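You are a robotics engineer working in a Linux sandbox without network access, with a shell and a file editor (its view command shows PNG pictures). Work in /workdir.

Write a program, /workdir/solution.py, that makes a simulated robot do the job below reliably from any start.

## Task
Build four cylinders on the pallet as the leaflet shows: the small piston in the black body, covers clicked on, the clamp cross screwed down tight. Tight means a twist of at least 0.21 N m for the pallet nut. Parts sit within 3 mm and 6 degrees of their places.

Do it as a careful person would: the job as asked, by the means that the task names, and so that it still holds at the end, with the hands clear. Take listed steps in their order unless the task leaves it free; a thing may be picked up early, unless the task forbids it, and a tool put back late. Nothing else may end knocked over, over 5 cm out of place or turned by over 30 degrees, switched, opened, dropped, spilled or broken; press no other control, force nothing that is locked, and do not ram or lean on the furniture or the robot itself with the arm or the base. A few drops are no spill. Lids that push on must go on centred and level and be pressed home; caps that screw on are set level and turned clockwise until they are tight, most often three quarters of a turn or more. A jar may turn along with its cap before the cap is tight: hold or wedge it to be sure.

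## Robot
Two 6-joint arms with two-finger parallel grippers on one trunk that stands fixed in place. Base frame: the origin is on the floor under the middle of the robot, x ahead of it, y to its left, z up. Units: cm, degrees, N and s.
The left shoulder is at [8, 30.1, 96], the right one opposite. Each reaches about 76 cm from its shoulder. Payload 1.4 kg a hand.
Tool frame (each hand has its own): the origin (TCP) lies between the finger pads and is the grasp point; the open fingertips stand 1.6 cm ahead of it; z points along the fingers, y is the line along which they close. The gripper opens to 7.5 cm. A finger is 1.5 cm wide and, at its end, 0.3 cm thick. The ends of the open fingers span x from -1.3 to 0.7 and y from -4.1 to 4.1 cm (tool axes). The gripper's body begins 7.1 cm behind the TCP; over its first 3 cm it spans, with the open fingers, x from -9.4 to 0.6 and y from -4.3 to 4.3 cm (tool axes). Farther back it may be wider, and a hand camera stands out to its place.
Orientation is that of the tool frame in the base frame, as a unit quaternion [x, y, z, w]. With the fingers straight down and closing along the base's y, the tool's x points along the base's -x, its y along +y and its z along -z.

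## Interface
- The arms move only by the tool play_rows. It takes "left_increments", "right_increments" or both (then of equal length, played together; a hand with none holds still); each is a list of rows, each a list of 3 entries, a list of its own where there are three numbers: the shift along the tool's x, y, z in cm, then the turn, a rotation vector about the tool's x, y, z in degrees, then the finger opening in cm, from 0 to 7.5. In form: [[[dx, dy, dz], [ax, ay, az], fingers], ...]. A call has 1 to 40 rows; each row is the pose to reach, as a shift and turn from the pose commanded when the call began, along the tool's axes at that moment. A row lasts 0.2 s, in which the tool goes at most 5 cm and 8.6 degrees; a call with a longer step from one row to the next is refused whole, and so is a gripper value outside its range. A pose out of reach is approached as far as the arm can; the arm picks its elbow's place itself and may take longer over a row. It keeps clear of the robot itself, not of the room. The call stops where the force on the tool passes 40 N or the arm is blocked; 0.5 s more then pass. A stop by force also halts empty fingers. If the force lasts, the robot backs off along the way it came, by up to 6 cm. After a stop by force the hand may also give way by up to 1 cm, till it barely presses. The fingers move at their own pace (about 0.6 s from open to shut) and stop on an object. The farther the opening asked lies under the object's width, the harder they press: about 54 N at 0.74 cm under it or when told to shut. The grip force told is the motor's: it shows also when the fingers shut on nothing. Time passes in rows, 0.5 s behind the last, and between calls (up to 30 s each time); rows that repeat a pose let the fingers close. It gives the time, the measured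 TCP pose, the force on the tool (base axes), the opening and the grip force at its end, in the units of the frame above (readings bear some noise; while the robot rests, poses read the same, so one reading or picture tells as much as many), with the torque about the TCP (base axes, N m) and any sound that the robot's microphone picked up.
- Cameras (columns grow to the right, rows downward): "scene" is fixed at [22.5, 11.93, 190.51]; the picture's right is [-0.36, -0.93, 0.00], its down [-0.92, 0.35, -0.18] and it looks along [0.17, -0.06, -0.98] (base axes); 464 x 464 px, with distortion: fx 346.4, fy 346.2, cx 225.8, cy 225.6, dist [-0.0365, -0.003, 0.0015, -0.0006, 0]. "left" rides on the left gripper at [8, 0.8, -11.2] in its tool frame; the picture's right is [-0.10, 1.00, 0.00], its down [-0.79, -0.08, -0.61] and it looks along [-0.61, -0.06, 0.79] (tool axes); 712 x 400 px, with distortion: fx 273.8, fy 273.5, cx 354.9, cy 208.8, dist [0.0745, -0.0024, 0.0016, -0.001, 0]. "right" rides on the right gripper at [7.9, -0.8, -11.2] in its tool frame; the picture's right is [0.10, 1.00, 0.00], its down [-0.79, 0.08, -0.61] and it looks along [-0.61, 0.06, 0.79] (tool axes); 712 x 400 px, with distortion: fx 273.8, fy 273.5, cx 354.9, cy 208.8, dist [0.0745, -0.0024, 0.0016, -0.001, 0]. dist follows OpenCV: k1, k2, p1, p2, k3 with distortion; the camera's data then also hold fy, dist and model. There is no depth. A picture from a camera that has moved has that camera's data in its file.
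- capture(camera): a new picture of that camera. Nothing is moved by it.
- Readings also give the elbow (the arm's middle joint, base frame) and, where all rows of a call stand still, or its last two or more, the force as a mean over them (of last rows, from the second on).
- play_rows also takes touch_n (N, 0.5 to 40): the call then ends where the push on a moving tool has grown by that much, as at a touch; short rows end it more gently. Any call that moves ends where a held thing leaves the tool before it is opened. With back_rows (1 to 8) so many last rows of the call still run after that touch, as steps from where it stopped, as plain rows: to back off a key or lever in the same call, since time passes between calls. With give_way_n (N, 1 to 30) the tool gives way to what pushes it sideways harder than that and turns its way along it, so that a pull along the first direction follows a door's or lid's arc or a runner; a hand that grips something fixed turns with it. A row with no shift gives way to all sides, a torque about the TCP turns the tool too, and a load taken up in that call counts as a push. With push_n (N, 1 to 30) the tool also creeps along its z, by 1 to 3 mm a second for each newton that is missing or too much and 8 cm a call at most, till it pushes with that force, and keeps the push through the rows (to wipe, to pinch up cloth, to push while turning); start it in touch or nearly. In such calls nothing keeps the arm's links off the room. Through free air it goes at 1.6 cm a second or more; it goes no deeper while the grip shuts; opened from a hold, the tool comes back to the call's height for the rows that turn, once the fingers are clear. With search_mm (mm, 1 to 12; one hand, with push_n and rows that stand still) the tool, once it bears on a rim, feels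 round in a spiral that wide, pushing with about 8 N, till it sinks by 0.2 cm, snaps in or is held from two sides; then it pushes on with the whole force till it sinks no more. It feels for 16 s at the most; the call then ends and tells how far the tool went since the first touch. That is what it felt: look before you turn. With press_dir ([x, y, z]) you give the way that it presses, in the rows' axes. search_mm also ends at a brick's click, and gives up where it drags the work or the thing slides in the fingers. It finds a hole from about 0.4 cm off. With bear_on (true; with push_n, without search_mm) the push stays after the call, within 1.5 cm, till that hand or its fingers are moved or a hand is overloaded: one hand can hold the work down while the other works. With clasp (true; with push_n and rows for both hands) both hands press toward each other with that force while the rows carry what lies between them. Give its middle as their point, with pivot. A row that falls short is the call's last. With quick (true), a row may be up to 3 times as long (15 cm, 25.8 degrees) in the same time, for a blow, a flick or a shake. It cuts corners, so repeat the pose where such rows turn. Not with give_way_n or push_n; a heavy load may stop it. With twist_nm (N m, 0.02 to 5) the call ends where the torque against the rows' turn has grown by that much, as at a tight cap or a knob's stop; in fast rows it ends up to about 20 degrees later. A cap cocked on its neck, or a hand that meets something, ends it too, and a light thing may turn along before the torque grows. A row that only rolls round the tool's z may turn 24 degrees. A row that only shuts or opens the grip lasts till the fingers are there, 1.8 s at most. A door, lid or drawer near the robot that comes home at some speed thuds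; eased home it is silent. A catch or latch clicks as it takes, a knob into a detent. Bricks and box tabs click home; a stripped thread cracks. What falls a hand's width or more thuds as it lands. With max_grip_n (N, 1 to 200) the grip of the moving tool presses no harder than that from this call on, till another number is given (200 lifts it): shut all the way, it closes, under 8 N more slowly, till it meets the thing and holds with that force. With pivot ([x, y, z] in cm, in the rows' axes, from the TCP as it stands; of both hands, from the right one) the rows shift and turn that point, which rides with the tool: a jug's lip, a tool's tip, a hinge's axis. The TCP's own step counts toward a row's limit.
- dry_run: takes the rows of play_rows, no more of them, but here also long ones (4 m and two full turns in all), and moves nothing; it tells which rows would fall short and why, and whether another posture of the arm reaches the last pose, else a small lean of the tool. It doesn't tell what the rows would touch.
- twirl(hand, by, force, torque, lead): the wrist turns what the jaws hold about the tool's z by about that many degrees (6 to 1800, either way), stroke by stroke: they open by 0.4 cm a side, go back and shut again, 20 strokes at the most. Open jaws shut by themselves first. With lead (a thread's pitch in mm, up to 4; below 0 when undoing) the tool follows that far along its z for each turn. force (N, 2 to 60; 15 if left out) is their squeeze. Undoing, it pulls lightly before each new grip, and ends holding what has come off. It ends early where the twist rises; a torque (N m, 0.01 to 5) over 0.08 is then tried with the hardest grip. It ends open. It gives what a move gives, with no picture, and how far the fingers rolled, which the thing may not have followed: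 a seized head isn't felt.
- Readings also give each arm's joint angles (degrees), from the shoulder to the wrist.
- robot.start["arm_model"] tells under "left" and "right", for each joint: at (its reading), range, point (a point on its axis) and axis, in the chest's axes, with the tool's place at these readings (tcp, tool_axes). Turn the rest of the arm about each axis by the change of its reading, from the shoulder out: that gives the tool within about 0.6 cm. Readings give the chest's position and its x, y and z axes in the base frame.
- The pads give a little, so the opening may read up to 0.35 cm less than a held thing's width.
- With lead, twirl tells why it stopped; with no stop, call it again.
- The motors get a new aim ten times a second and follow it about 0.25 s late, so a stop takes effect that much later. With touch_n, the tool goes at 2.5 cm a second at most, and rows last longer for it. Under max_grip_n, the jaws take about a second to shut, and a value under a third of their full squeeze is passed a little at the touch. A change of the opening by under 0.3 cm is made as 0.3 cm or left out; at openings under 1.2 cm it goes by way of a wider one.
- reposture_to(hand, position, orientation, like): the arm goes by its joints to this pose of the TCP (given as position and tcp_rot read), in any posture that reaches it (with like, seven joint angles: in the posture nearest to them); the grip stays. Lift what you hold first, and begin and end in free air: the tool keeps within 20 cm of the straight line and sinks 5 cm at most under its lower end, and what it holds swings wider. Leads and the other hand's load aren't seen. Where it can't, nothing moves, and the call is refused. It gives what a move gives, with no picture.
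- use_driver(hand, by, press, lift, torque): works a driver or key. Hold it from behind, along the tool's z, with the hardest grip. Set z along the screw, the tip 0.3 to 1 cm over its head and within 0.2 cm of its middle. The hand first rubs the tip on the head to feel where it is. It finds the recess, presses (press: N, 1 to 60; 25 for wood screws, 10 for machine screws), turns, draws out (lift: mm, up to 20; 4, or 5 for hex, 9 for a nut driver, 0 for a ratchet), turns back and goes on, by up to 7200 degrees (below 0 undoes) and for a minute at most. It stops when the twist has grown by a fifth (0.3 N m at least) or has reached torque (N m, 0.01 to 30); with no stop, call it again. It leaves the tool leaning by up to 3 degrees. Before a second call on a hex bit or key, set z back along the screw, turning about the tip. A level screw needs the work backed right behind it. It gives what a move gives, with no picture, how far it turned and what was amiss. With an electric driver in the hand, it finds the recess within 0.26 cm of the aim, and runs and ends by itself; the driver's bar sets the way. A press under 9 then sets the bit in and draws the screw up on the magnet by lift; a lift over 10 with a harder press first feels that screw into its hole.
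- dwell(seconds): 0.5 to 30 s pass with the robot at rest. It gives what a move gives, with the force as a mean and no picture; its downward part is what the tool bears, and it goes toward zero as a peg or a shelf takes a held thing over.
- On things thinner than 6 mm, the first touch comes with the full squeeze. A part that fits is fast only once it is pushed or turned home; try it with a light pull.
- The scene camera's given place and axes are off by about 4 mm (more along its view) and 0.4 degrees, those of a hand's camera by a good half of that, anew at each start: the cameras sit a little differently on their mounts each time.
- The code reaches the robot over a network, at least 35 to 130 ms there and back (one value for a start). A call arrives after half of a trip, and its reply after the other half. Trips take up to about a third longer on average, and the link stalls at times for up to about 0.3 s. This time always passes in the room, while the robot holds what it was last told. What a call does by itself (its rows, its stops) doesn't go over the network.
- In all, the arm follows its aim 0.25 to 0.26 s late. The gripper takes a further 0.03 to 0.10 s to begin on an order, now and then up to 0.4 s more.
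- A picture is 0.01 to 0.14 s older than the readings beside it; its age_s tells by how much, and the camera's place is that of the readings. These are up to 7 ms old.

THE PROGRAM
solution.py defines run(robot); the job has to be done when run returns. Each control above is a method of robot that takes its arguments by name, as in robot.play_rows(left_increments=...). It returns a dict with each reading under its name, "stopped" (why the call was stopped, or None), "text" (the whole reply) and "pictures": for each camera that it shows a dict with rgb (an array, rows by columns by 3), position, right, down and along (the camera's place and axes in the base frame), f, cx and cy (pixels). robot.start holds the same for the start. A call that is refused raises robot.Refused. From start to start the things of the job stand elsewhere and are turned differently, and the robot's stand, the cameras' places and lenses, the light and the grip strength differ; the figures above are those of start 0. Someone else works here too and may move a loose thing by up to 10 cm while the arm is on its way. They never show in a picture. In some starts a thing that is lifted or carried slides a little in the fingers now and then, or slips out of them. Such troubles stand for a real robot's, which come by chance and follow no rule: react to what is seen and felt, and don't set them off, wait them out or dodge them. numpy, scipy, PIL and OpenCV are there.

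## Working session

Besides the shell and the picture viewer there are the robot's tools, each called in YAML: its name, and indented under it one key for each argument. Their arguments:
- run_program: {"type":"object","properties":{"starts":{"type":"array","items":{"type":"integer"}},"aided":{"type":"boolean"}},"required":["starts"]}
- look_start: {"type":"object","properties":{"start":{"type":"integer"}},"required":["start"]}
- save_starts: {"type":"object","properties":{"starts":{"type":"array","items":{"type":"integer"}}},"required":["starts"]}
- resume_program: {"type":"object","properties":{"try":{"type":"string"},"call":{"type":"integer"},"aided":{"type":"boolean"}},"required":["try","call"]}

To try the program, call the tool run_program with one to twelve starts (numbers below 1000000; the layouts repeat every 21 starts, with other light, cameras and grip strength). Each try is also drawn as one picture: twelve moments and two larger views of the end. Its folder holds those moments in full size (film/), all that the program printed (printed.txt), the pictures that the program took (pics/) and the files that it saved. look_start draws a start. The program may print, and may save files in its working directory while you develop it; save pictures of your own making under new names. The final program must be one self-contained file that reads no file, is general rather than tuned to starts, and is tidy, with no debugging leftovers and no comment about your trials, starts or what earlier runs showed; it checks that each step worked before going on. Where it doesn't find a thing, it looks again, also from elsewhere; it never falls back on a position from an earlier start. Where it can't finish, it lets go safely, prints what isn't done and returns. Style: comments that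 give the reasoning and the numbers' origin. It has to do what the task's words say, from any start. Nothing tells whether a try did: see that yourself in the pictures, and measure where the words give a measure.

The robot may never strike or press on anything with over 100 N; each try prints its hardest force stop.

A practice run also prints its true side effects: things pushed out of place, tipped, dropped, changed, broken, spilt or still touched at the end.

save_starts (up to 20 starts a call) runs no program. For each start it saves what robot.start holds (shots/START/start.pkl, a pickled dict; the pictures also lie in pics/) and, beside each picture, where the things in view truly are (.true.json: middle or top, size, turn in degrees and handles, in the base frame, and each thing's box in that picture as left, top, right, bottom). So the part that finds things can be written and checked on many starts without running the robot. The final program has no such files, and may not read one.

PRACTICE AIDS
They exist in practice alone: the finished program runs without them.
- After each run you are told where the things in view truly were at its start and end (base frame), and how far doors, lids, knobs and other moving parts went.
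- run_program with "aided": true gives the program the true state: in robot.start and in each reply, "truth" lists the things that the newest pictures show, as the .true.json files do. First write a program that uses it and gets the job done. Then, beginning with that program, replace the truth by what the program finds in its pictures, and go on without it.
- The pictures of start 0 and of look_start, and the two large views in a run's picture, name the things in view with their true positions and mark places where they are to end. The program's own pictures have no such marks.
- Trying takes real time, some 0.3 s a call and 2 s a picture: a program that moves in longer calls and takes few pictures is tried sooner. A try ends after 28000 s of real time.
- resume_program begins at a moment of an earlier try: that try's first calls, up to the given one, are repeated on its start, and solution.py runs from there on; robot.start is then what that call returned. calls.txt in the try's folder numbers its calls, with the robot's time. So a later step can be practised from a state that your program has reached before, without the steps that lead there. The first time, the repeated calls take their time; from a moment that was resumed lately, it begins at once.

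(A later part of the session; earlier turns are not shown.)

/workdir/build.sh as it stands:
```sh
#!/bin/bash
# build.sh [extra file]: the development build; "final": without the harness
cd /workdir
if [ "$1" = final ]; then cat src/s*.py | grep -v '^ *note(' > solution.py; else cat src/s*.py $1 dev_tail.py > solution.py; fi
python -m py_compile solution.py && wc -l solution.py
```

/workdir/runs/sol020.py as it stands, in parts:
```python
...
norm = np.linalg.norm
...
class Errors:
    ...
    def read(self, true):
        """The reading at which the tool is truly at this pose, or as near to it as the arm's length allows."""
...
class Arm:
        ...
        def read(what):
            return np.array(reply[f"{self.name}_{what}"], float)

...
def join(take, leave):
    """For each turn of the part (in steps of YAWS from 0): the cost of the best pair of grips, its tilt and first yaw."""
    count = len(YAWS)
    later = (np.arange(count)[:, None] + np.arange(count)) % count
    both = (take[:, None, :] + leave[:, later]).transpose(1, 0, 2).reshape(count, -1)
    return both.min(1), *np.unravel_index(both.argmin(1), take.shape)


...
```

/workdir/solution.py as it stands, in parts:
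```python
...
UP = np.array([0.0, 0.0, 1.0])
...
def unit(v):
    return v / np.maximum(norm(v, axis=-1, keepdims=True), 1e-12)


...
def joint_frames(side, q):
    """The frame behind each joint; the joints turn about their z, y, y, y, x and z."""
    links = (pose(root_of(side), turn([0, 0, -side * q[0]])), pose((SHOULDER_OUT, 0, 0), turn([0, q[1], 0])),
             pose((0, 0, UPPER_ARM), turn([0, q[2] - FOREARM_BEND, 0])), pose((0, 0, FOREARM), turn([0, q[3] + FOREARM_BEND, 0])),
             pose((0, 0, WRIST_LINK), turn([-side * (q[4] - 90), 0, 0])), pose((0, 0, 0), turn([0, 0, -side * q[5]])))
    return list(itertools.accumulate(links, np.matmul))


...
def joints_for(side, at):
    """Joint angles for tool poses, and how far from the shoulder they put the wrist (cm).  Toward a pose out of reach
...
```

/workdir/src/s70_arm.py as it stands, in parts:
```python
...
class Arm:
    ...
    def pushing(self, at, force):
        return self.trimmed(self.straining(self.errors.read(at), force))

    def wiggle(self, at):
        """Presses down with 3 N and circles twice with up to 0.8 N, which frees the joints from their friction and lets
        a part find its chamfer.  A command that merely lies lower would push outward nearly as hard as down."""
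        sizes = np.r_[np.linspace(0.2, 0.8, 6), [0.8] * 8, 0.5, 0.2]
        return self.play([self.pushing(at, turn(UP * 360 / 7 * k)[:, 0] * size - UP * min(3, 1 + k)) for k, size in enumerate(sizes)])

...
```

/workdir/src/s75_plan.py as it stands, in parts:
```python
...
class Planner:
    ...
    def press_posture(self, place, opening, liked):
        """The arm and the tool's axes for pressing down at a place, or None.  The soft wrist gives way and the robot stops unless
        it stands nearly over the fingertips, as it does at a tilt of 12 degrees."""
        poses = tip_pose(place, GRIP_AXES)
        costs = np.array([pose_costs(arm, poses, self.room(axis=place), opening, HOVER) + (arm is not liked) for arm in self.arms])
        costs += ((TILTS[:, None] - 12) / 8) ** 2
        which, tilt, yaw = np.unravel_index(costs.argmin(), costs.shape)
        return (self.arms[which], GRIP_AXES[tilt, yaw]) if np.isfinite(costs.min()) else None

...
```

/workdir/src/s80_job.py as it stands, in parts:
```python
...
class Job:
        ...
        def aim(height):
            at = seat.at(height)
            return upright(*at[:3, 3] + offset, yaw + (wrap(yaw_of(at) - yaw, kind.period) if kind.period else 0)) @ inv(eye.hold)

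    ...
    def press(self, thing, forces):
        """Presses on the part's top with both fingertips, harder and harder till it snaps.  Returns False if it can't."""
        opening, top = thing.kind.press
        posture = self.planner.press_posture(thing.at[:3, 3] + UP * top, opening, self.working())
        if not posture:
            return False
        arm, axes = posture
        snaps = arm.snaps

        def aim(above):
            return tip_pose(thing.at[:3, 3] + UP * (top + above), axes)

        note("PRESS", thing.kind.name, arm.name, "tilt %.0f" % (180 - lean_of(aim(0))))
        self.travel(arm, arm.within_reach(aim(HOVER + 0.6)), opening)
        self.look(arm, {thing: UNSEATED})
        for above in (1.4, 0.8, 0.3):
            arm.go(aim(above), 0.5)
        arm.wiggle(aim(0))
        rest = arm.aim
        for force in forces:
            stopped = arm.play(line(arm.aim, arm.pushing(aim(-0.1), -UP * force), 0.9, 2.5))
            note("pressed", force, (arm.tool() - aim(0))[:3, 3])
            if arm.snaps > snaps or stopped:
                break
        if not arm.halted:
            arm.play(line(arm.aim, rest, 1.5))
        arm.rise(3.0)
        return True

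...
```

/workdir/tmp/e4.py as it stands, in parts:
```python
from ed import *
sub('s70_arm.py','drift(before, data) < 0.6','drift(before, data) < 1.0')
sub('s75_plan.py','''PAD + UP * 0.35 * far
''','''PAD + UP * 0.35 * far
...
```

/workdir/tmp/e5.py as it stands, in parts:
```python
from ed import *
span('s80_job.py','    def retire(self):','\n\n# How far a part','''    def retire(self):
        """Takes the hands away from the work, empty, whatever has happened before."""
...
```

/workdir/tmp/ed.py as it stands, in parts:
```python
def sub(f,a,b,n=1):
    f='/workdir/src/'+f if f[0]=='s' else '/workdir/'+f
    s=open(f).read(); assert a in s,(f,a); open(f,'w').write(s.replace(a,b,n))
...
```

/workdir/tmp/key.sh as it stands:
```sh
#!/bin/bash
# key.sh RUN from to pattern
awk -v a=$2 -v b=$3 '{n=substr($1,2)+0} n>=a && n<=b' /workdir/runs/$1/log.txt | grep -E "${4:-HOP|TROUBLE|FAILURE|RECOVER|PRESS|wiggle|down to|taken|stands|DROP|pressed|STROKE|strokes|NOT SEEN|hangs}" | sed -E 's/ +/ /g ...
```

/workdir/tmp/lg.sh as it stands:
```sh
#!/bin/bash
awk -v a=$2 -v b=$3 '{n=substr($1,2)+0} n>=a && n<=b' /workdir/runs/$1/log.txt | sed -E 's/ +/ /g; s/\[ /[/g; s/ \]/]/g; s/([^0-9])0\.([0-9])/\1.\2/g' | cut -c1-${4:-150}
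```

View /workdir/runs/020_start51/film.png

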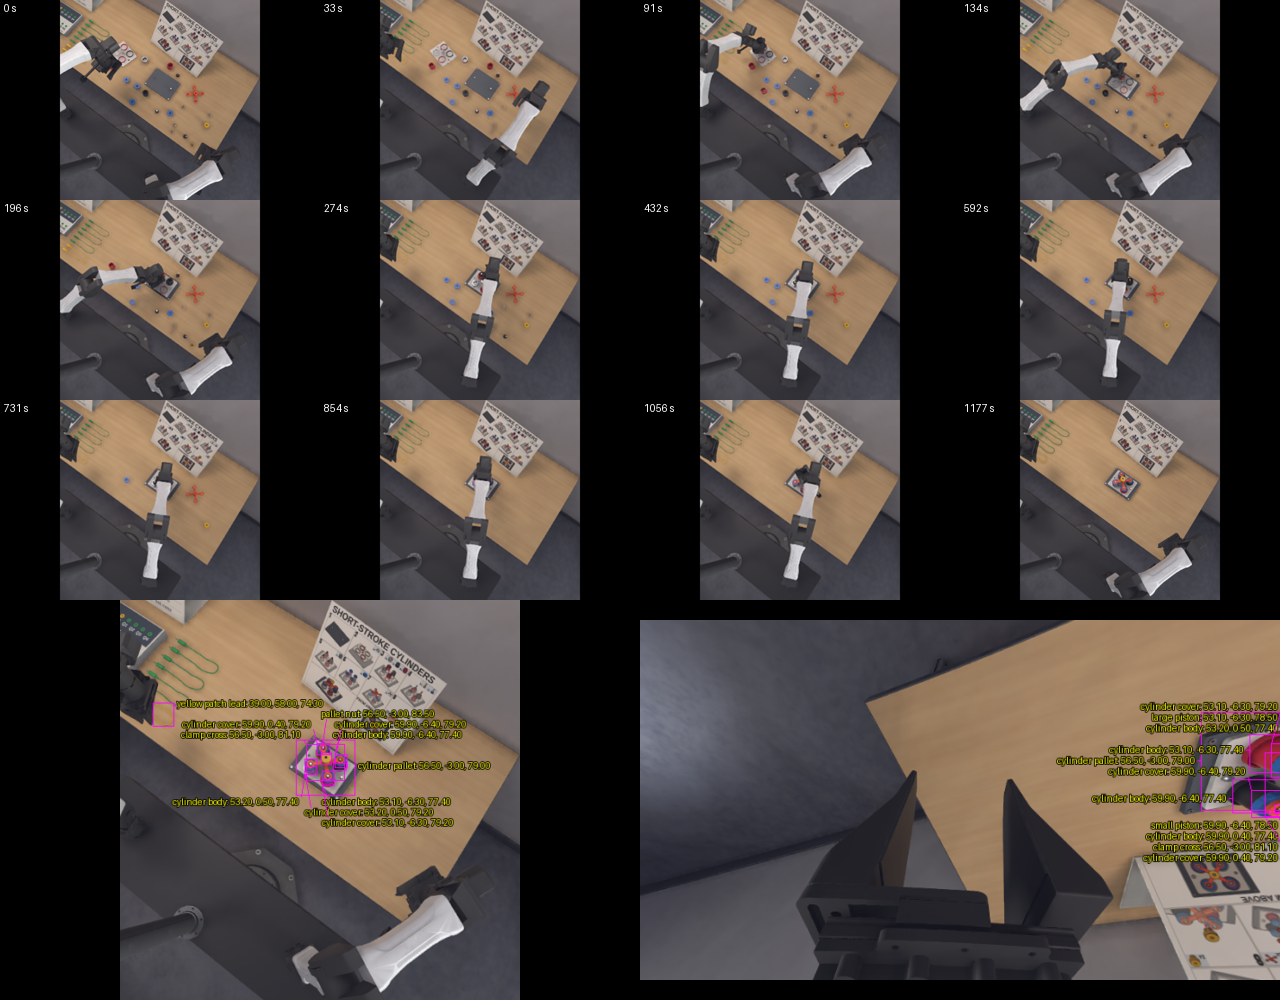

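```bash
cd /workdir && tmp/key.sh 020_start51 0 2000 "HOP|PRESS|stands|pressed|NOT SEEN" 130 | sed -n 1,90p; tmp/key.sh 020_start56 0 2000 "twist|STROKE" 130 | tail -22
```

```text
[46 35] HOP red body [70.09 .08] right cost 4.7 tilt 58 yaw 20 Grip lean 0 to 0 [38. 15. 74.] False
[74 74] HOP pallet [59.29 32.56] left cost 1.0 tilt 35 yaw -40 Grip lean 0 to 0 [56.98 -2.88 75.] True
[109 108] stands pallet [0. -.03 -.01] lean .1
[109 108] HOP red body [38.04 15.09] left cost 3.5 tilt 45 yaw -25 Grip lean 0 to 0 [60.39 .46 75.8] True
[138 139] stands red body [.03 .06 .02] lean .7
[138 139] HOP black body [44.94 2.26] right cost 2.5 tilt 40 yaw 40 Grip lean 0 to 0 [60.34 -6.33 75.8] True
[168 170] stands black body [-.07 -.06 .01] lean .2
[168 170] HOP silver body [63.73 16.76] left cost .4 tilt 30 yaw -15 Grip lean 0 to 0 [53.58 .54 75.8] True
[198 201] stands silver body [-.08 .06 .01] lean .3
[198 201] HOP red body [47.14 32.5] left cost 1.1 tilt 35 yaw 5 Grip lean 0 to 0 [53.54 -6.3 75.8] True
[224 225] stands red body [-0. .03 .03] lean .9
[224 225] HOP large piston [39.47 -10.76] left cost 1.0 tilt 40 yaw -50 Grip lean 0 to 0 [60.42 .47 76.2] True
[255 255] stands large piston [-.06 -.05 .03] lean .3
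[255 255] HOP small piston [35.06 -40.73] right cost .4 tilt 30 yaw -20 Grip lean 0 to 0 [60.31 -6.34 76.2] True
[282 283] stands small piston [.06 .07 -.05] lean .2
[282 283] HOP large piston [36.9 -34.31] right cost .0 tilt 20 yaw -10 Grip lean 0 to 0 [53.52 -6.31 76.2] True
[308 312] stands large piston [.02 .04 0.] lean .2
[308 312] HOP large piston [67.89 -8.01] right cost 1.9 tilt 45 yaw 20 Grip lean 0 to 0 [53.53 .53 76.2] True
[328 334] stands large piston [-.01 .02 .04] lean .1
[328 334] HOP spring [34.53 -25.89] left cost 1.1 tilt 40 yaw -65 Grip lean 0 to 0 [60.42 .43 78.98] True
[352 368] stands spring [.07 .06 0.] lean .0
[352 368] HOP spring [38.96 -24.68] right cost .4 tilt 30 yaw 10 Grip lean 0 to 0 [60.3 -6.31 78.98] True
[373 395] stands spring [-.05 -.05 0.] lean .0
[373 395] HOP spring [57.29 -39.83] right cost .0 tilt 25 yaw -10 Grip lean 0 to 0 [53.51 .52 78.98] True
[393 419] stands spring [.09 .04 0.] lean .0
[393 419] HOP spring [51.78 -22.94] right cost .0 tilt 20 yaw 10 Grip lean 0 to 0 [53.51 -6.29 78.98] True
[413 442] stands spring [.02 .03 0.] lean .0
[413 442] HOP cover [45.78 9.77] right cost 1.0 tilt 40 yaw 45 Grip lean 0 to 0 [60.41 .41 78.83] True
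[433 464] stands cover [-.01 -.04 .23] lean .2
[433 464] PRESS cover right tilt 35
[440 475] pressed 12 [-.1 -.14 -.47]
[441 478] pressed 16 [.45 .34 .31]
[443 479] stands cover [-.05 .04 .18] lean .2
[443 479] PRESS cover right tilt 35
[450 490] pressed 12 [-.08 -.36 -.48]
[451 492] pressed 16 [.48 .04 .26]
[453 494] stands cover [0. -.01 .2] lean .4
[453 494] PRESS cover right tilt 35
[460 505] pressed 12 [-.1 -0. -.41]
[461 507] pressed 16 [.43 .27 .23]
[463 509] stands cover [.03 .01 .21] lean .5
[463 509] HOP cover [60.42 .44] right cost 1.0 tilt 40 yaw 30 Grip lean 0 to 0 [60.39 .43 78.83] True
[495 538] stands cover [-.04 -.05 .2] lean .5
[495 538] PRESS cover right tilt 35
[502 549] pressed 12 [-.16 -.2 -.42]
[503 551] pressed 16 [.27 .09 .2]
[505 552] stands cover [.01 -.04 .19] lean .6
[505 552] PRESS cover right tilt 35
[512 564] pressed 12 [-.08 -.18 -.51]
[513 566] pressed 16 [.66 .22 .21]
[515 568] stands cover [-.02 .01 .17] lean .3
[515 568] PRESS cover right tilt 35
[522 579] pressed 12 [-.03 -.31 -.43]
[523 581] pressed 16 [.42 .26 .26]
[525 582] stands cover [-.03 .05 .18] lean .4
[525 582] HOP cover [60.33 .49] right cost 1.1 tilt 40 yaw 30 Grip lean 0 to 0 [60.36 .44 78.83] True
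[556 610] stands cover [-.07 .06 .18] lean .4
[556 610] PRESS cover right tilt 35
[563 622] pressed 12 [-0. -.12 -.47]
[564 624] pressed 16 [.51 .28 .2]
[566 625] stands cover [.03 -.03 .17] lean .7
[566 625] PRESS cover right tilt 35
[573 636] pressed 12 [-.38 -.2 -.36]
[574 638] pressed 16 [.18 .05 .17]
[576 640] stands cover [.03 -.01 .15] lean .8
[576 640] PRESS cover right tilt 35
[583 651] pressed 12 [-.17 -.13 -.45]
[584 653] pressed 16 [.32 .11 .14]
[586 655] stands cover [.07 -.01 .03] lean .1
[586 655] HOP cover [35.23 5.95] right cost 1.3 tilt 35 yaw 50 Grip lean 0 to 0 [60.29 -6.32 78.83] True
[607 679] stands cover [-0. -.01 .26] lean .6
[607 679] PRESS cover right tilt 30
[614 692] pressed 12 [-.14 -.17 -.49]
[615 693] pressed 16 [-.2 -.28 -.6]
[616 695] pressed 20 [.31 -.05 -.02]
[618 697] stands cover [.05 -.05 .1] lean 1.0
[618 697] HOP cover [43.47 -18.31] right cost .0 tilt 20 yaw 15 Grip lean 0 to 0 [53.5 -6.31 78.83] True
[638 720] stands cover [.06 .02 .16] lean .7
[638 720] PRESS cover right tilt 20
[645 731] pressed 12 [-.01 -.03 -.27]
[646 732] pressed 16 [-.05 -.07 -.35]
[647 733] pressed 20 [-.13 -.15 -.56]
[650 737] stands cover [.04 .06 .01] lean .1
[650 737] HOP cover [45.1 18.37] left cost .0 tilt 25 yaw -15 Grip lean 0 to 0 [53.5 .5 78.83] True
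[683 780] stands cover [-.05 .06 .19] lean 1.0
[683 780] PRESS cover left tilt 25
[690 792] pressed 12 [-.19 .07 -.35]
[691 794] pressed 16 [-.24 .18 -.44]
[692 795] pressed 20 [-.43 .18 -.69]
[695 798] stands cover [-.04 .03 .08] lean .4
[652 800] l 17 rows [46.32 6.95 85.23] lag [-.03 .1 -.29] F [2.6 -1.9 -.2] T [0. .27 .04] w 3.01 {'twist_nm': .15} 
[655 805] STROKE turned 1195 height 7.45 [np.float64(.04)]
[659 814] l 17 rows [46.33 7.1 84.73] lag [-.07 -.05 .14] F [-2.2 .3 0.] T [.05 .21 .09] w 3.01 {'twist_nm': .15} 
[662 820] STROKE turned 1314 height 7.44 [np.float64(.09)]
[664 826] l 17 rows [46.35 7.12 84.95] lag [-.09 -.07 -.09] F [-.9 -.2 .4] T [.09 .19 .02] w 3.01 {'twist_nm': .15} 
[667 831] STROKE turned 1433 height 7.39 [np.float64(.02)]
[669 838] l 17 rows [46.34 6.95 85.] lag [-.08 .1 -.19] F [-1.9 1.4 .5] T [-.17 .27 .04] w 2.97 {'twist_nm': .15} 
[672 843] STROKE turned 1553 height 7.36 [np.float64(.04)]
[674 850] l 17 rows [46.33 6.98 84.97] lag [-.07 .07 -.19] F [-1.5 2.2 1.1] T [-.29 .17 .03] w 3.01 {'twist_nm': .15} 
[677 855] STROKE turned 1672 height 7.31 [np.float64(.03)]
[681 863] l 17 rows [46.4 7.23 84.86] lag [0. .01 -.27] F [-2. .4 .5] T [.14 .36 .04] w 3.01 {'twist_nm': .15} 
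[684 868] STROKE turned 1791 height 7.25 [np.float64(.04)]
[688 877] l 17 rows [46.39 6.99 84.74] lag [-.07 .07 -.25] F [-3.6 2.1 .4] T [-.28 -.14 .06] w 3.01 {'twist_nm': .15} 
[691 883] STROKE turned 1911 height 7.23 [np.float64(.06)]
[693 888] l 17 rows [46.42 7.04 84.71] lag [-.1 .02 -.24] F [.8 -.6 .7] T [-.18 -.17 .07] w 3.01 {'twist_nm': .15} 
[696 894] STROKE turned 2030 height 7.18 [np.float64(.07)]
[698 900] l 17 rows [46.36 7.03 84.65] lag [0. 0. 0.] F [-.1 -.9 .3] T [.03 -.26 -.01] w 3.01 {'twist_nm': .15} ['stopped in row 1
[699 900] twist -63.88011664182767 .24
[700 901] twist -67.21838866917903 .22
[701 902] twist -70.040676198847 .22
[702 903] twist -72.76687737376045 .24
[703 904] twist -75.76898283860885 .49
```

```bash
cd /workdir && tmp/lg.sh 020_start51 433 444 260; echo ...; tmp/lg.sh 020_start51 576 587 260; echo ...; tmp/lg.sh 020_start51 613 618 260
```

```text
[433 464] look shift [-.01 .02 -.04] [0. 0. .02] basepl:.96/41 cover:.98/66 blackb:.88/74 largep:.87/29 largep:.72/10 pallet:.85/193 redbod:.95/21 silver:.91/39 smallp:.87/38
[433 464] stands cover [-.01 -.04 .23] lean .2
[433 464] PRESS cover right tilt 35
[434 466] r 3 rows [60.2 .26 84.35] lag [.01 .04 -.21] F [-2.7 -.3 .3] T [.02 -.01 -.01] w 2.52 
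[435 466] look shift [.02 -.01 .02] [.06 .02 .02] basepl:.98/70 cover:.94/75 blackb:.79/64 largep:.82/24 largep:.72/10 pallet:.87/184 redbod:1.00/21 silver:.95/26 smallp:.89/35
[436 467] r 3 rows [60.23 .34 83.11] lag [-.01 0. -.28] F [-.4 -.2 .6] T [-.01 .05 .04] w 2.52 
[437 468] r 2 rows [60.21 .28 82.25] lag [-.02 .02 -.09] F [4.2 2.7 .3] T [-.06 .03 -.01] w 2.52 
[438 469] r 1 rows [60.25 .31 82.15] lag [-.06 .01 -.31] F [-1.6 -1.1 .6] T [.01 .01 .04] w 2.52 
[439 473] r 16 rows [60.21 .28 81.57] lag [-1.16 -.54 -2.22] F [3.8 2.1 3.4] T [-.05 .02 -.03] w 2.52 
[440 475] r 9 rows [60.11 .16 81.17] lag [-5.08 -2.81 -7.56] F [.7 -.1 13.6] T [-.03 -.01 .01] w 2.52 
[440 475] pressed 12 [-.1 -.14 -.47]
[441 478] r 4 rows [60.66 .64 81.95] lag [0. 0. 0.] F [.5 -.1 .7] T [.03 -.04 .01] w 2.52 ['stops so far: 1', 'stopped in row 4 (right hand): the arm was blocked (hand on something outside); the commanded pose is now the measured one']
[441 478] pressed 16 [.45 .34 .31]
[442 479] r 4 rows [59.97 .24 83.99] lag [.7 .4 .96] F [-2.5 -1.3 -.4] T [.01 -.02 .02] w 2.52 ['stops so far: 1']
[443 479] look shift [.04 -.07 -0.] [.03 -.01 -.03] basepl:.98/76 cover:.90/74 blackb:.82/69 largep:.73/28 largep:.76/10 pallet:.87/207 redbod:.90/20 silver:.93/33 smallp:.89/36
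[443 479] stands cover [-.05 .04 .18] lean .2
[443 479] PRESS cover right tilt 35
[444 480] r 2 rows [60.18 .19 83.66] lag [.03 .12 .44] F [-.1 .4 -1.4] T [.04 0. 0.] w 2.52 ['stops so far: 1']
...
[576 640] look shift [.01 .03 .06] [.01 -.02 .04] basepl:.98/83 cover:.96/64 blackb:.82/68 largep:.74/30 largep:.71/10 pallet:.89/219 redbod:.82/12 silver:.77/39 smallp:.85/35
[576 640] stands cover [.03 -.01 .15] lean .8
[576 640] PRESS cover right tilt 35
[577 641] r 3 rows [60.31 .4 84.38] lag [-.13 -.03 -.31] F [1.3 .4 -.2] T [.01 .02 -.01] w 2.52 ['stops so far: 8']
[578 641] look shift [-.01 -.05 -.04] [-.01 .02 .02] basepl:.98/69 cover:.95/68 blackb:.79/60 largep:.79/23 largep:.65/10 pallet:.90/185 redbod:.87/11 silver:.92/27 smallp:.85/35
[579 643] r 3 rows [60.18 .33 82.75] lag [-.11 .01 -.11] F [2.3 1.9 1.2] T [-.02 .02 .01] w 2.52 ['stops so far: 8']
[580 644] r 1 rows [60.26 .39 82.58] lag [-.17 -0. -.33] F [3.1 1.7 .8] T [-.04 .01 .01] w 2.52 ['stops so far: 8']
[581 645] r 2 rows [60.23 .37 82.05] lag [-.21 -0. -.52] F [0. -.8 -.6] T [.01 -.02 -.02] w 2.52 ['stops so far: 8']
[582 649] r 16 rows [60.2 .36 81.53] lag [-1.32 -.58 -2.48] F [2.8 .1 3.2] T [0. .01 -.01] w 2.52 ['stops so far: 8']
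[583 651] r 9 rows [60.02 .24 81.11] lag [-5.16 -2.85 -7.79] F [-4.4 -2.2 12.3] T [.07 -.05 -.02] w 2.52 ['stops so far: 8']
[583 651] pressed 12 [-.17 -.13 -.45]
[584 653] r 4 rows [60.52 .48 81.7] lag [0. 0. 0.] F [-1.1 -.4 1.] T [.04 -.05 -.01] w 2.52 ['heard: snap', 'stops so far: 9', 'stopped in row 4 (right hand): the arm was blocked (hand on something outside); the commanded pose is now the measured one']
[584 653] pressed 16 [.32 .11 .14]
[585 655] r 4 rows [59.97 .05 83.61] lag [.55 .43 1.1] F [-5.3 -2.7 -.8] T [.04 -.03 -.02] w 2.52 ['stops so far: 9']
[586 655] look shift [-.04 .03 .01] [.01 .02 .02] basepl:.98/81 cover:.93/61 blackb:.84/69 largep:.78/29 largep:.79/11 pallet:.87/215 redbod:.90/11 silver:.84/38 smallp:.82/36
[586 655] stands cover [.07 -.01 .03] lean .1
[586 655] HOP cover [35.23 5.95] right cost 1.3 tilt 35 yaw 50 Grip lean 0 to 0 [60.29 -6.32 78.83] True
[587 658] r 11 rows [35.12 5.89 81.] lag [-.1 -.19 -.32] F [-.9 -.9 .6] T [.04 .01 .01] w 5.83 ['stops so far: 9']
...
[613 690] r 16 rows [60.17 -6.38 81.54] lag [-1.2 -.4 -2.13] F [-1.3 .4 3.] T [.03 .01 .01] w 2.46 ['stops so far: 9']
[614 692] r 8 rows [60.08 -6.52 81.19] lag [-4.87 -2.03 -6.79] F [-4.4 -2. 11.4] T [-.01 -.11 .06] w 2.46 ['stops so far: 9']
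[614 692] pressed 12 [-.14 -.17 -.49]
[615 693] r 4 rows [60.02 -6.63 81.08] lag [-6.58 -2.72 -8.59] F [1.8 1. 15.1] T [-.03 -.03 -.03] w 2.46 ['stops so far: 9']
[615 693] pressed 16 [-.2 -.28 -.6]
[616 695] r 3 rows [60.53 -6.4 81.66] lag [0. 0. 0.] F [-.7 -1.3 -.6] T [.04 -.03 -.01] w 2.46 ['heard: snap', 'stops so far: 10', 'stopped in row 3 (right hand): the arm was blocked (hand on something outside); the commanded pose is now the measured one']
[616 695] pressed 20 [.31 -.05 -.02]
[617 697] r 4 rows [59.87 -6.67 83.38] lag [.67 .27 1.28] F [.5 .2 -1.1] T [.01 -.02 .01] w 2.46 ['stops so far: 10']
[618 697] look shift [-.05 .08 -.03] [-.01 -0. .03] basepl:.97/112 clampc:.95/57 cover:.98/60 blackb:.75/23 largep:.90/21 largep:.90/5 cover:.94/85 pallet:.94/334 redbod:.94/54 redbod:.89/18 silver:.82/44 largep:.69/45 smallp:.94/18
[618 697] stands cover [.05 -.05 .1] lean 1.0
[618 697] HOP cover [43.47 -18.31] right cost .0 tilt 20 yaw 15 Grip lean 0 to 0 [53.5 -6.31 78.83] True
```

```bash
cd /workdir && for r in runs/020_start* runs/019_start4*; do n=$(basename $r); echo "$n: $(grep -E 'PRESS cover|pressed' $r/log.txt | awk '/PRESS/{printf " | %s t%s:", substr($5,1,1), $NF} /pressed/{printf " %s", $4}')"; done; sed -n 1,60p dev_tail.py
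```

```text
020_start47:  | l t30: 12 16 20 | l t25: 12 16 20 | l t20: 12 16 20 | l t15: 12 16 20
020_start48:  | l t20: 12 16 20 | l t25: 12 16 20 | l t15: 12 16 20 | l t15: 12 16 20
020_start49:  | l t25: 12 16 | l t20: 12 16 20 | r t20: 12 16 20 | l t15: 12 16 20
020_start50:  | l t20: 12 16 20 | l t15: 12 16 | l t15: 12 16 20 | l t15: 12 16 20
020_start51:  | r t35: 12 16 | r t35: 12 16 | r t35: 12 16 | r t35: 12 16 | r t35: 12 16 | r t35: 12 16 | r t35: 12 16 | r t35: 12 16 | r t35: 12 16 | r t30: 12 16 20 | r t20: 12 16 20 | l t25: 12 16 20
020_start52:  4 | l t30: 12 16 | r t30: 12 16 | l t20: 12 16 20 | r t20: 12 16 20
020_start53:  4 | r t25: 12 16 20 | r t20: 12 16 20 | l t15: 12 16 20 | r t15: 12 16 20
020_start54:  | l t25: 12 16 20 | l t20: 12 16 20 | r t15: 12 16 | l t15: 12 16
020_start55:  | l t20: 12 16 20 | l t15: 12 16 20 | l t15: 12 16 20 | r t15: 12 16 20
020_start56:  4 | l t15: 12 16 | l t15: 12 16 20 | r t15: 12 16 | l t15: 12 16
020_start57:  | r t25: 12 16 20 | l t20: 12 16 20 | l t15: 12 16 | r t15: 12 16
020_start58:  | r t25: 12 16 20 | r t20: 12 16 20 | r t15: 12 16 20 | r t15: 12 16
019_start42: 
019_start43:  | l t30: 12 16 | r t35: 12 16 | l t20: 12 16
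019_start44: 
019_start45: 
019_start46: 


# ================================================================ development harness (not part of the final program)
import pickle as _pickle, time as _time, traceback as _tb, os as _os, sys as _sys
np.set_printoptions(suppress=True, linewidth=200, precision=2)
cv2.setNumThreads(1)
class _Rec:
    def __init__(s, robot):
        s.r, s.start, s.Refused, s.n, s.t = robot, robot.start, robot.Refused, 0, 0.0
        s.f = open('rec.pkl', 'wb'); s.put('start', {}, robot.start)
    def put(s, name, kw, rep):
        out = dict(rep)
        out['pictures'] = {c: {**p, 'rgb': cv2.imencode('.png', p['rgb'], [cv2.IMWRITE_PNG_COMPRESSION, 1])[1]} for c, p in rep.get('pictures', {}).items()}
        _pickle.dump((name, kw, out), s.f); s.f.flush()
    def __getattr__(s, name):
        def call(**kw):
            s.n += 1
            try: rep = getattr(s.r, name)(**kw)
            except s.Refused as e:
                s.put(name, kw, {'refused': str(e)}); raise
            s.t = rep.get('t', s.t); s.put(name, kw, rep); return rep
        return call
_R = [None]; _LOG = [None]
def note(*a):
    print('[%d %.0f]' % (_R[0].n, _R[0].t), *a, file=_LOG[0] or _sys.stdout, flush=True)
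_play = Arm.play
def _p(self, readings, opening=None, **o):
    try: r = _play(self, readings, opening, **o); return r
    finally:
        extra = [l for l in self.text.split('\n') if not l.startswith(('left_', 'right_', 't:', 'chest', 'left joints', 'right joints'))]
        note('   ', self.name[0], len(readings), 'rows', (self.tool()[:3, 3]), 'lag', (self.aim - self.reading)[:3, 3], 'F', self.force, 'T', self.torque, 'w', self.width, o or '', extra or '')
Arm.play = _p
_learn = World.learn
def _l(self, view, scatter=None):
    before = view.camera() @ inv(view.eye.mount); _learn(self, view, scatter); after = view.camera() @ inv(view.eye.mount)
    note('    look', 'shift', (after - before)[:3, 3], turn_of(after @ inv(before)), ' '.join('%s%s:%.2f/%d' % ('*' if t is view.eye.load else '', t.kind.name.replace(' ', '')[:6], view.shares[t], view.counts[t]) for t in view.shares if t and view.counts[t] >= 3))
    im = (255 * (view.picture.raw / 255.) ** 0.75).astype(np.uint8)
    im = cv2.resize(im, None, fx=2, fy=2, interpolation=cv2.INTER_CUBIC)
    for f in (getattr(view, 'fit', None), getattr(view, 'load_fit', None)):
      if f is not None and f.edges is not None:
        e = f.edges; st = np.array(f.poses)[e.owner]; X = np.einsum('kij,kj->ki', st[:, :3, :3], e.own) + st[:, :3, 3]
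        for uv, ok in zip(view.picture.project(X), f.found):
            cv2.circle(im, tuple(np.rint(((uv + 0.5) * 2 - 0.5) * 8).astype(int).tolist()), 6, (0, 255, 0) if ok else (255, 0, 255), -1, cv2.LINE_AA, 3)
    _os.makedirs('look', exist_ok=True); cv2.imwrite('look/%04d.jpg' % _R[0].n, im[::-1, ::-1, ::-1], [cv2.IMWRITE_JPEG_QUALITY, 85])
World.learn = _l
_KN = {k.name: k for k in KINDS}
def _dump(job):
    w = job.world
    _os.makedirs('state', exist_ok=True)
    _pickle.dump(dict(things=[{**vars(t), 'kind': t.kind.name} for t in w.things], doubt=w.doubt, bare=w.bare, parked=[a in job.parked for a in job.arms],
        arms=[dict(aim=a.aim, opening=a.opening, mount=a.eye.mount, given=a.eye.given_mount, gain=a.eye.gain, values=a.errors.values, posture=a.errors.posture) for a in job.arms]),
        open('state/%d.pkl' % _R[0].n, 'wb'))
def _restore(robot, path):
    S = _pickle.load(open(path, 'rb')); start = robot.start
    robot.start = {**robot.dwell(seconds=0.5), 'pictures': {c: robot.capture(camera=c)['pictures'][c] for c in ('left', 'right')}}
    job = Job(robot); w = job.world; w.doubt, w.bare = S['doubt'], S['bare']
    for d in S['things']:
        t = Thing(_KN[d['kind']], d['at'], d['slot']); vars(t).update({**d, 'kind': t.kind}); w.things.append(t)
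    for a, d, p in zip(job.arms, S['arms'], S['parked']):
        a.aim, a.opening, a.eye.mount, a.eye.given_mount, a.eye.gain, a.errors.values, a.errors.posture = [d[k] for k in 'aim opening mount given gain values posture'.split()]
```

```bash
cd /workdir && cat > tmp/pr.py <<'E'
import re,glob,sys
import numpy as np
for f in sorted(sum([glob.glob('/workdir/runs/%s*/log.txt'%p) for p in sys.argv[1:]],[])):
    L=open(f).read().split('\n'); out=[]
    for i,l in enumerate(L):
        if 'PRESS' in l: cur=[l.split()[3][:3]+' '+l.split()[-3][0]+l.split()[-1]]; out.append(cur)
        if ' pressed ' in l:
            p=L[i-1]; lag=np.array(re.search(r'lag \[([^\]]*)\]',p).group(1).split(),float); F=np.array(re.search(r'F \[([^\]]*)\]',p).group(1).split(),float)
            n=re.search(r'(\d+) rows',p).group(1); st=re.search(r'stopped in row (\d+)',p)
            cur.append('%s:%.1f/%.0f%s%s'%(l.split()[3],np.linalg.norm(lag),F[2],'S' if 'snap' in p else '', ' X%s/%s'%(st.group(1),n) if st else ''))
    print(f.split('/')[-2][-7:], ' | '.join(' '.join(c[:1]+c[-2:]) for c in out if c[0].startswith('cov'))[:330])
E
python tmp/pr.py 020 019_start43 017
```

```text
start13 
start28 
start31 
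start34 
start43 cov l30 12:8.9/13 16:11.3/17S | cov r35 12:9.6/12 16:0.0/-0S X4/4 | cov l20 12:6.6/14 16:8.4/17S
start47 cov l30 16:11.9/16 20:0.0/-1S X4/4 | cov l25 16:10.0/14 20:12.3/19S | cov l20 16:8.3/14 20:10.3/18S | cov l15 16:7.2/15 20:8.8/18S
start48 cov l20 16:8.9/14 20:11.0/18S | cov l25 16:10.3/16 20:12.7/18S | cov l15 16:7.3/15 20:8.9/19S | cov l15 16:7.6/14 20:9.3/19S
start49 cov l25 12:7.5/12 16:9.5/16S | cov l20 16:8.3/16 20:10.1/20S | cov r20 16:9.5/15 20:11.4/20S | cov l15 16:6.3/16 20:7.7/19S
start50 cov l20 16:8.3/16 20:10.2/18S | cov l15 12:6.0/11 16:7.7/16S | cov l15 16:7.4/15 20:9.0/20S | cov l15 16:6.8/16 20:8.2/20S
start51 cov r35 12:9.5/14 16:0.0/1 X4/4 | cov r35 12:9.4/12 16:0.0/1 X4/4 | cov r35 12:9.8/13 16:0.0/-0 X4/4 | cov r35 12:9.3/12 16:0.0/-0 X4/4 | cov r35 12:9.8/11 16:0.0/0 X4/4 | cov r35 12:9.4/13 16:0.0/-0 X4/4 | cov r35 12:9.7/12 16:0.0/-0 X4/4 | cov r35 12:8.5/10 16:0.0/0 X4/4 | cov r35 12:9.8/12 16:0.0/1S X4/4 | cov r30 16:11.2/15 
start52 cov l30 12:9.3/12 16:12.2/15S | cov r30 12:8.5/14 16:10.9/17S | cov l20 16:9.0/13 20:11.3/17S | cov r20 16:7.8/16 20:9.5/21S
start53 cov r25 16:10.5/16 20:12.7/20S | cov r20 16:8.9/15 20:10.9/18S | cov l15 16:7.4/15 20:9.0/17S | cov r15 16:7.2/16 20:8.8/18S
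start54 cov l25 16:10.2/15 20:12.4/19S | cov l20 16:8.8/16 20:10.7/18S | cov r15 12:5.4/12 16:7.0/16S | cov l15 12:5.5/12 16:7.1/14S
start55 cov l20 16:9.0/16 20:10.8/19S | cov l15 16:7.5/16 20:9.1/19S | cov l15 16:7.1/16 20:8.7/20S | cov r15 16:7.2/15 20:9.0/19S
start56 cov l15 12:5.5/11 16:7.0/16S | cov l15 16:7.4/16 20:9.0/19S | cov r15 12:6.0/12 16:7.7/17S | cov l15 12:4.6/13 16:5.9/16S
start57 cov r25 16:9.7/16 20:11.7/20S | cov l20 16:8.5/16 20:10.2/18S | cov l15 12:5.3/13 16:6.8/15S | cov r15 12:5.5/13 16:7.1/17S
start58 cov r25 16:9.9/15 20:12.1/20S | cov r20 16:8.5/15 20:10.4/20S | cov r15 16:7.2/15 20:8.8/20S | cov r15 12:5.1/13 16:6.6/17S
```

```bash
cd /workdir && sed -n 60,120p dev_tail.py; ls runs/020_start51/state; cat tmp/ed.py
```

```text
        a.aim, a.opening, a.eye.mount, a.eye.given_mount, a.eye.gain, a.errors.values, a.errors.posture = [d[k] for k in 'aim opening mount given gain values posture'.split()]
        a.eye.opening = a.width
        if p: job.parked.add(a)
    return job
_bring = Job.bring
def _b(self, seat):
    for t in self.world.all_of(seat.kind):
        if t.placed and norm((t.at - seat.at(0))[:2, 3]) < 1.5 and getattr(self, 'resumed', 0): seat.thing = t; return
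    self.resumed = 0; _dump(self); return _bring(self, seat)
Job.bring = _b
def _finish(job):
    try: job.build(); print('done')
    except Trouble as t: print('not done', t); note('TROUBLE', t)
    job.retire()
if 'RESUME' in globals():
    def run(robot):
        job = _restore(robot, RESUME); job.resumed = 1
        job.survey = lambda: None
        if 'after' in globals(): after(job)
        else: _finish(job)
_run = run
def run(robot):
    _R[0] = robot if getattr(type(robot), 'replay', 0) is True else _Rec(robot)
    _LOG[0] = open('log.txt', 'w'); t0 = _time.time()
    try: _run(_R[0])
    except Exception: note(_tb.format_exc()); print("\n".join(l[:150] for l in _tb.format_exc().split("\n") if "^^" not in l)[-500:])
    print('real %.0f cpu %.0f' % (_time.time() - t0, _time.process_time()))
109.pkl
138.pkl
168.pkl
198.pkl
224.pkl
255.pkl
282.pkl
308.pkl
328.pkl
352.pkl
373.pkl
393.pkl
413.pkl
586.pkl
618.pkl
650.pkl
695.pkl
724.pkl
74.pkl
def sub(f,a,b,n=1):
    f='/workdir/src/'+f if f[0]=='s' else '/workdir/'+f
    s=open(f).read(); assert a in s,(f,a); open(f,'w').write(s.replace(a,b,n))
def span(f,a,b,new):
    f='/workdir/src/'+f if f[0]=='s' else '/workdir/'+f
    s=open(f).read(); i=s.index(a); j=s.index(b,i) if b else len(s); open(f,'w').write(s[:i]+new+s[j:])
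```

```bash
cd /workdir && cp -r src old/src_ctx9 && cd tmp && cat > e1.py <<'E'
from ed import *
sub('s70_arm.py','''    def wiggle(self, at):''','''    def pressing(self, at, force):
        """The command for a firm push downward.  The robot stops where its soft wrist is bent by 9 degrees, which takes
        1.6 N m.  So the push leans till its line passes within 5 cm of the wrist."""
        reach = (at - joint_frames(self.side, joints_for(self.side, at)[0])[3])[:3, 3]
        lever = reach * [1, 1, 0]
        return self.pushing(at, force * (unit(lever) * max(0, norm(lever) - 5) / -reach[2] - UP))

    def wiggle(self, at):''')
sub('s80_job.py','arm.pushing(aim(-0.1), -UP * force)','arm.pressing(aim(-0.1), force)')
sub('s75_plan.py','''        """The arm and the tool's axes for pressing down at a place, or None.  The soft wrist gives way and the robot stops unless
        it stands nearly over the fingertips, as it does at a tilt of 12 degrees."""''','''        """The arm and the tool's axes for pressing down at a place, or None.  The soft wrist gives way least where it
        stands over the fingertips, as it does at a tilt of 12 degrees."""''')
E
python e1.py && cd .. && (echo "RESUME='/workdir/runs/020_start51/state/413.pkl'; DROP_P={'cover':1,'cross':1,'nut':1}"; cat tmp/ex_drop.py) > tmp/ex.py; ./build.sh tmp/ex.py && cp solution.py runs/sol021.py; sed -n 410,416p runs/020_start51/calls.txt | cut -c1-120
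```

```text
2654 solution.py
410 439.1 s play_rows
411 440.1 s play_rows
412 441.5 s play_rows
413 441.6 s capture
414 445.8 s play_rows
415 445.9 s capture
416 447.6 s play_rows
```

resume_program:
  try: "020_start51"
  call: 413
  aided: true

```text
start 51: the program ran to its end; ended at 812 s after 274 calls; force stops 0; side effects: none; picture: runs/021_start51/film.png
truly, at the start (base frame, cm): cylinder pallet middle [58.7, 32.4, 78.0], turned -105.0 degrees; cylinder body middle [46.5, 32.3, 75.6], turned 9.0 degrees; large piston middle [67.4, -8.0, 76.3], turned 90.0 degrees; return spring middle [51.4, -23.0, 74.8], turned -9.0 degrees; cylinder body middle [44.5, 2.1, 75.6], turned -87.0 degrees; small piston middle [34.8, -40.8, 76.3], turned -67.0 degrees; return spring middle [56.9, -39.8, 74.8], turned -92.0 degrees; cylinder body middle [63.2, 16.7, 75.6], turned 27.0 degrees; large piston middle [39.0, -10.9, 76.3], turned 128.0 degrees; return spring middle [38.6, -24.8, 74.8], turned 60.0 degrees; cylinder body middle [69.6, 0.0, 75.6], turned 175.0 degrees; large piston middle [36.6, -34.5, 76.3], turned 157.0 degrees; return spring middle [34.1, -26.1, 74.8], turned -163.0 degrees; clamp cross middle [63.3, -24.6, 75.1], turned 173.0 degrees; cylinder cover middle [34.7, 5.8, 74.7], turned 31.0 degrees; cylinder cover middle [45.2, 9.6, 74.7], turned 36.0 degrees
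truly, at the end (base frame, cm): cylinder pallet middle [56.5, -3.0, 79.0], turned -90.0 degrees; cylinder body middle [53.0, -6.4, 77.4], turned -4.0 degrees; large piston middle [53.0, 0.4, 78.5], turned 104.0 degrees; cylinder body middle [59.9, -6.4, 77.4], turned -49.0 degrees; small piston middle [59.9, -6.3, 78.5], turned -21.0 degrees; cylinder body middle [53.0, 0.4, 77.4], turned 12.0 degrees; large piston middle [59.8, 0.4, 78.5], turned 149.0 degrees; cylinder body middle [59.8, 0.4, 77.4], turned 166.0 degrees; large piston middle [53.0, -6.3, 78.5], turned -168.0 degrees; clamp cross middle [56.4, -3.0, 81.1], turned 91.0 degrees; cylinder cover middle [59.9, -6.4, 79.2], turned 27.0 degrees; cylinder cover middle [59.8, 0.4, 79.2], turned -3.0 degrees; cylinder cover middle [53.0, 0.4, 79.2], turned 62.0 degrees; cylinder cover middle [53.0, -6.4, 79.2], turned 22.0 degrees; pallet nut middle [56.5, -8.2, 77.5], turned 113.0 degrees; yellow patch lead middle [39.0, 58.0, 74.3]
not done no nut is within reach
real 539 cpu 78
```

```bash
cd /workdir && python tmp/pr.py 021; tmp/key.sh 021_start51 0 2000 "HOP|FORCED|FAILURE|DROPPED|FALLEN|RECOVER|NOT SEEN|TROUBLE|stands|loose " 150 | grep -v " hold "; ls runs/021_start51/look | tail -8
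```

```text
start51 cov r35 12:7.8/13 16:10.1/16S | cov r30 16:9.8/16 20:12.0/20S | cov r20 16:8.2/17 20:10.0/19S | cov l25 16:8.9/15 20:10.9/20S
[3 443] HOP cover [45.78 9.77] right cost 1.0 tilt 40 yaw 45 Grip lean 0 to 0 [60.41 .41 78.83] True
[16 456] FORCED DROP cover 6 12 0
[20 462] DROPPED cover [56.99 3.21 84.03]
[20 462] FAILURE the cover left the fingers
[23 464] loose 4 .9583333333333334 24.0 18.5
[23 464] FALLEN? cover [45.62 17.86 75.25] lean 2
[32 474] loose 11 1.0 118.0 90.25
[32 474] FALLEN cover [45.64 17.74 75.31] lean 0
[32 474] HOP cover [45.64 17.74] right cost 1.1 tilt 40 yaw 75 Grip lean 0 to 0 [60.41 .41 78.83] True
[65 507] stands cover [.05 .04 .19] lean .2
[77 524] stands cover [.02 .11 -.01] lean .7
[77 524] HOP cover [35.22 5.96] right cost 1.2 tilt 35 yaw 50 Grip lean 0 to 0 [60.3 -6.3 78.83] True
[104 553] stands cover [-.01 .02 .18] lean .5
[116 572] stands cover [.03 -.02 .03] lean .3
[116 572] HOP cover [43.48 -18.3] right cost .0 tilt 20 yaw 15 Grip lean 0 to 0 [53.51 -6.3 78.83] True
[140 599] stands cover [.07 .02 .13] lean .6
[152 617] stands cover [.07 -.02 .01] lean .3
[152 617] HOP cover [45.1 18.4] left cost .0 tilt 25 yaw -15 Grip lean 0 to 0 [53.51 .51 78.83] True
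[192 654] stands cover [-.05 .06 .15] lean .8
[206 672] stands cover [-.04 -0. .09] lean .8
[206 672] HOP clamp cross [63.71 -24.53] right cost .2 tilt 30 yaw 15 Grip lean 0 to 0 [57. -2.92 79.9] True
[215 686] FORCED DROP clamp cross 12 15 0
[219 693] DROPPED clamp cross [56.68 -2.85 85.9]
[219 693] FAILURE the clamp cross left the fingers
[221 695] loose 13 .8430983118172792 201.3 86.5
[221 695] FALLEN? clamp cross [57.77 -11.8 75.76] lean 18
[227 710] loose 18 .8414995067412036 608.2 196.0
[227 710] FALLEN clamp cross [57.76 -11.76 75.78] lean 18
[227 710] HOP clamp cross [57.76 -11.76] right cost 3.4 tilt 30 yaw 50 Grip lean 18 to 0 [56.99 -2.92 79.9] True
[250 754] stands clamp cross [-.05 -.02 .04] lean .1
[250 754] HOP nut [50.31 -41.21] right cost .2 tilt 30 yaw -15 Grip lean 0 to 0 [56.99 -2.93 82.8] True
[259 765] FORCED DROP nut 17 19 0
[263 773] DROPPED nut [57. -3.11 86.8]
[263 773] FAILURE the nut left the fingers
[265 774] loose 12 .9717514124293783 35.4 24.75
[265 774] FALLEN? nut [57.08 -7.68 78.59] lean 160
[271 790] loose 9 .931592039800995 160.8 68.5
[271 790] FALLEN nut [56.96 -7.71 78.75] lean 160
[271 790] FAILURE no nut is within reach
[271 790] TROUBLE no nut is within reach
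0250.jpg
0252.jpg
0256.jpg
0259.jpg
0265.jpg
0267.jpg
0269.jpg
0271.jpg
```

```bash
cd /workdir && python tmp/crop.py 021_start51:267 021_start51:271 && cat tmp/crop.py | head -20
```

```text
# crop.py run:n:x:y:z[:half] ... raw pictures round a place (true base frame approx., by the logged tool pose)
import sys,re; sys.path.insert(0,'/workdir')
import dev,cv2,numpy as np
ims=[];lab=[]
for a in sys.argv[1:]:
    run,n,*c=a.split(':'); im=cv2.imread(f'/workdir/runs/{run}/look/{int(n):04d}.jpg')[:,:,::-1]
    if c: y0,y1,x0,x1=map(int,c); im=im[y0:y1,x0:x1]
    ims.append(cv2.resize(im,None,fx=470/im.shape[1],fy=470/im.shape[1],interpolation=cv2.INTER_AREA)); lab.append(run[-2:]+':'+n)
dev.montage(ims,3,labels=lab,flip=False)
```

View /workdir/tmp/a.png

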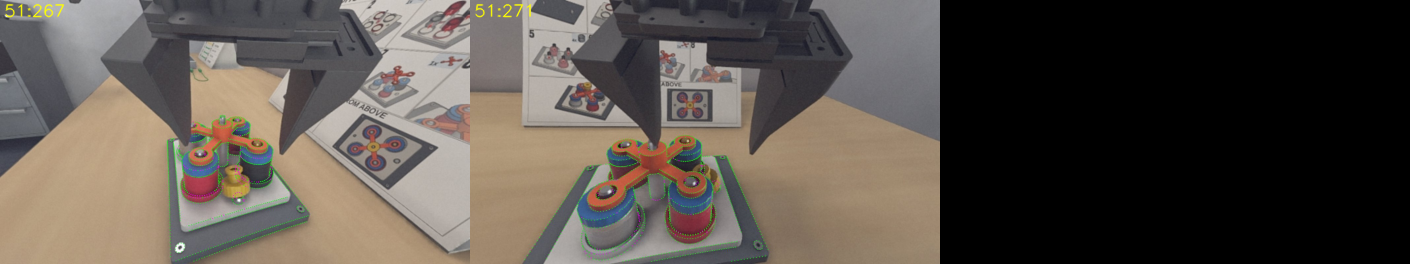

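```bash
cd /workdir && (echo "DROP_P={'piston':.2,'spring':.2,'cover':.1,'cross':.25,'nut':.4}"; cat tmp/ex_drop.py) > tmp/ex.py; ./build.sh tmp/ex.py && cp solution.py runs/sol022.py; df -h /workdir | tail -1; du -sh runs
```

```text
2654 solution.py
/dev/vda        252G   11G   72G  13% /
7.7G	runs
```

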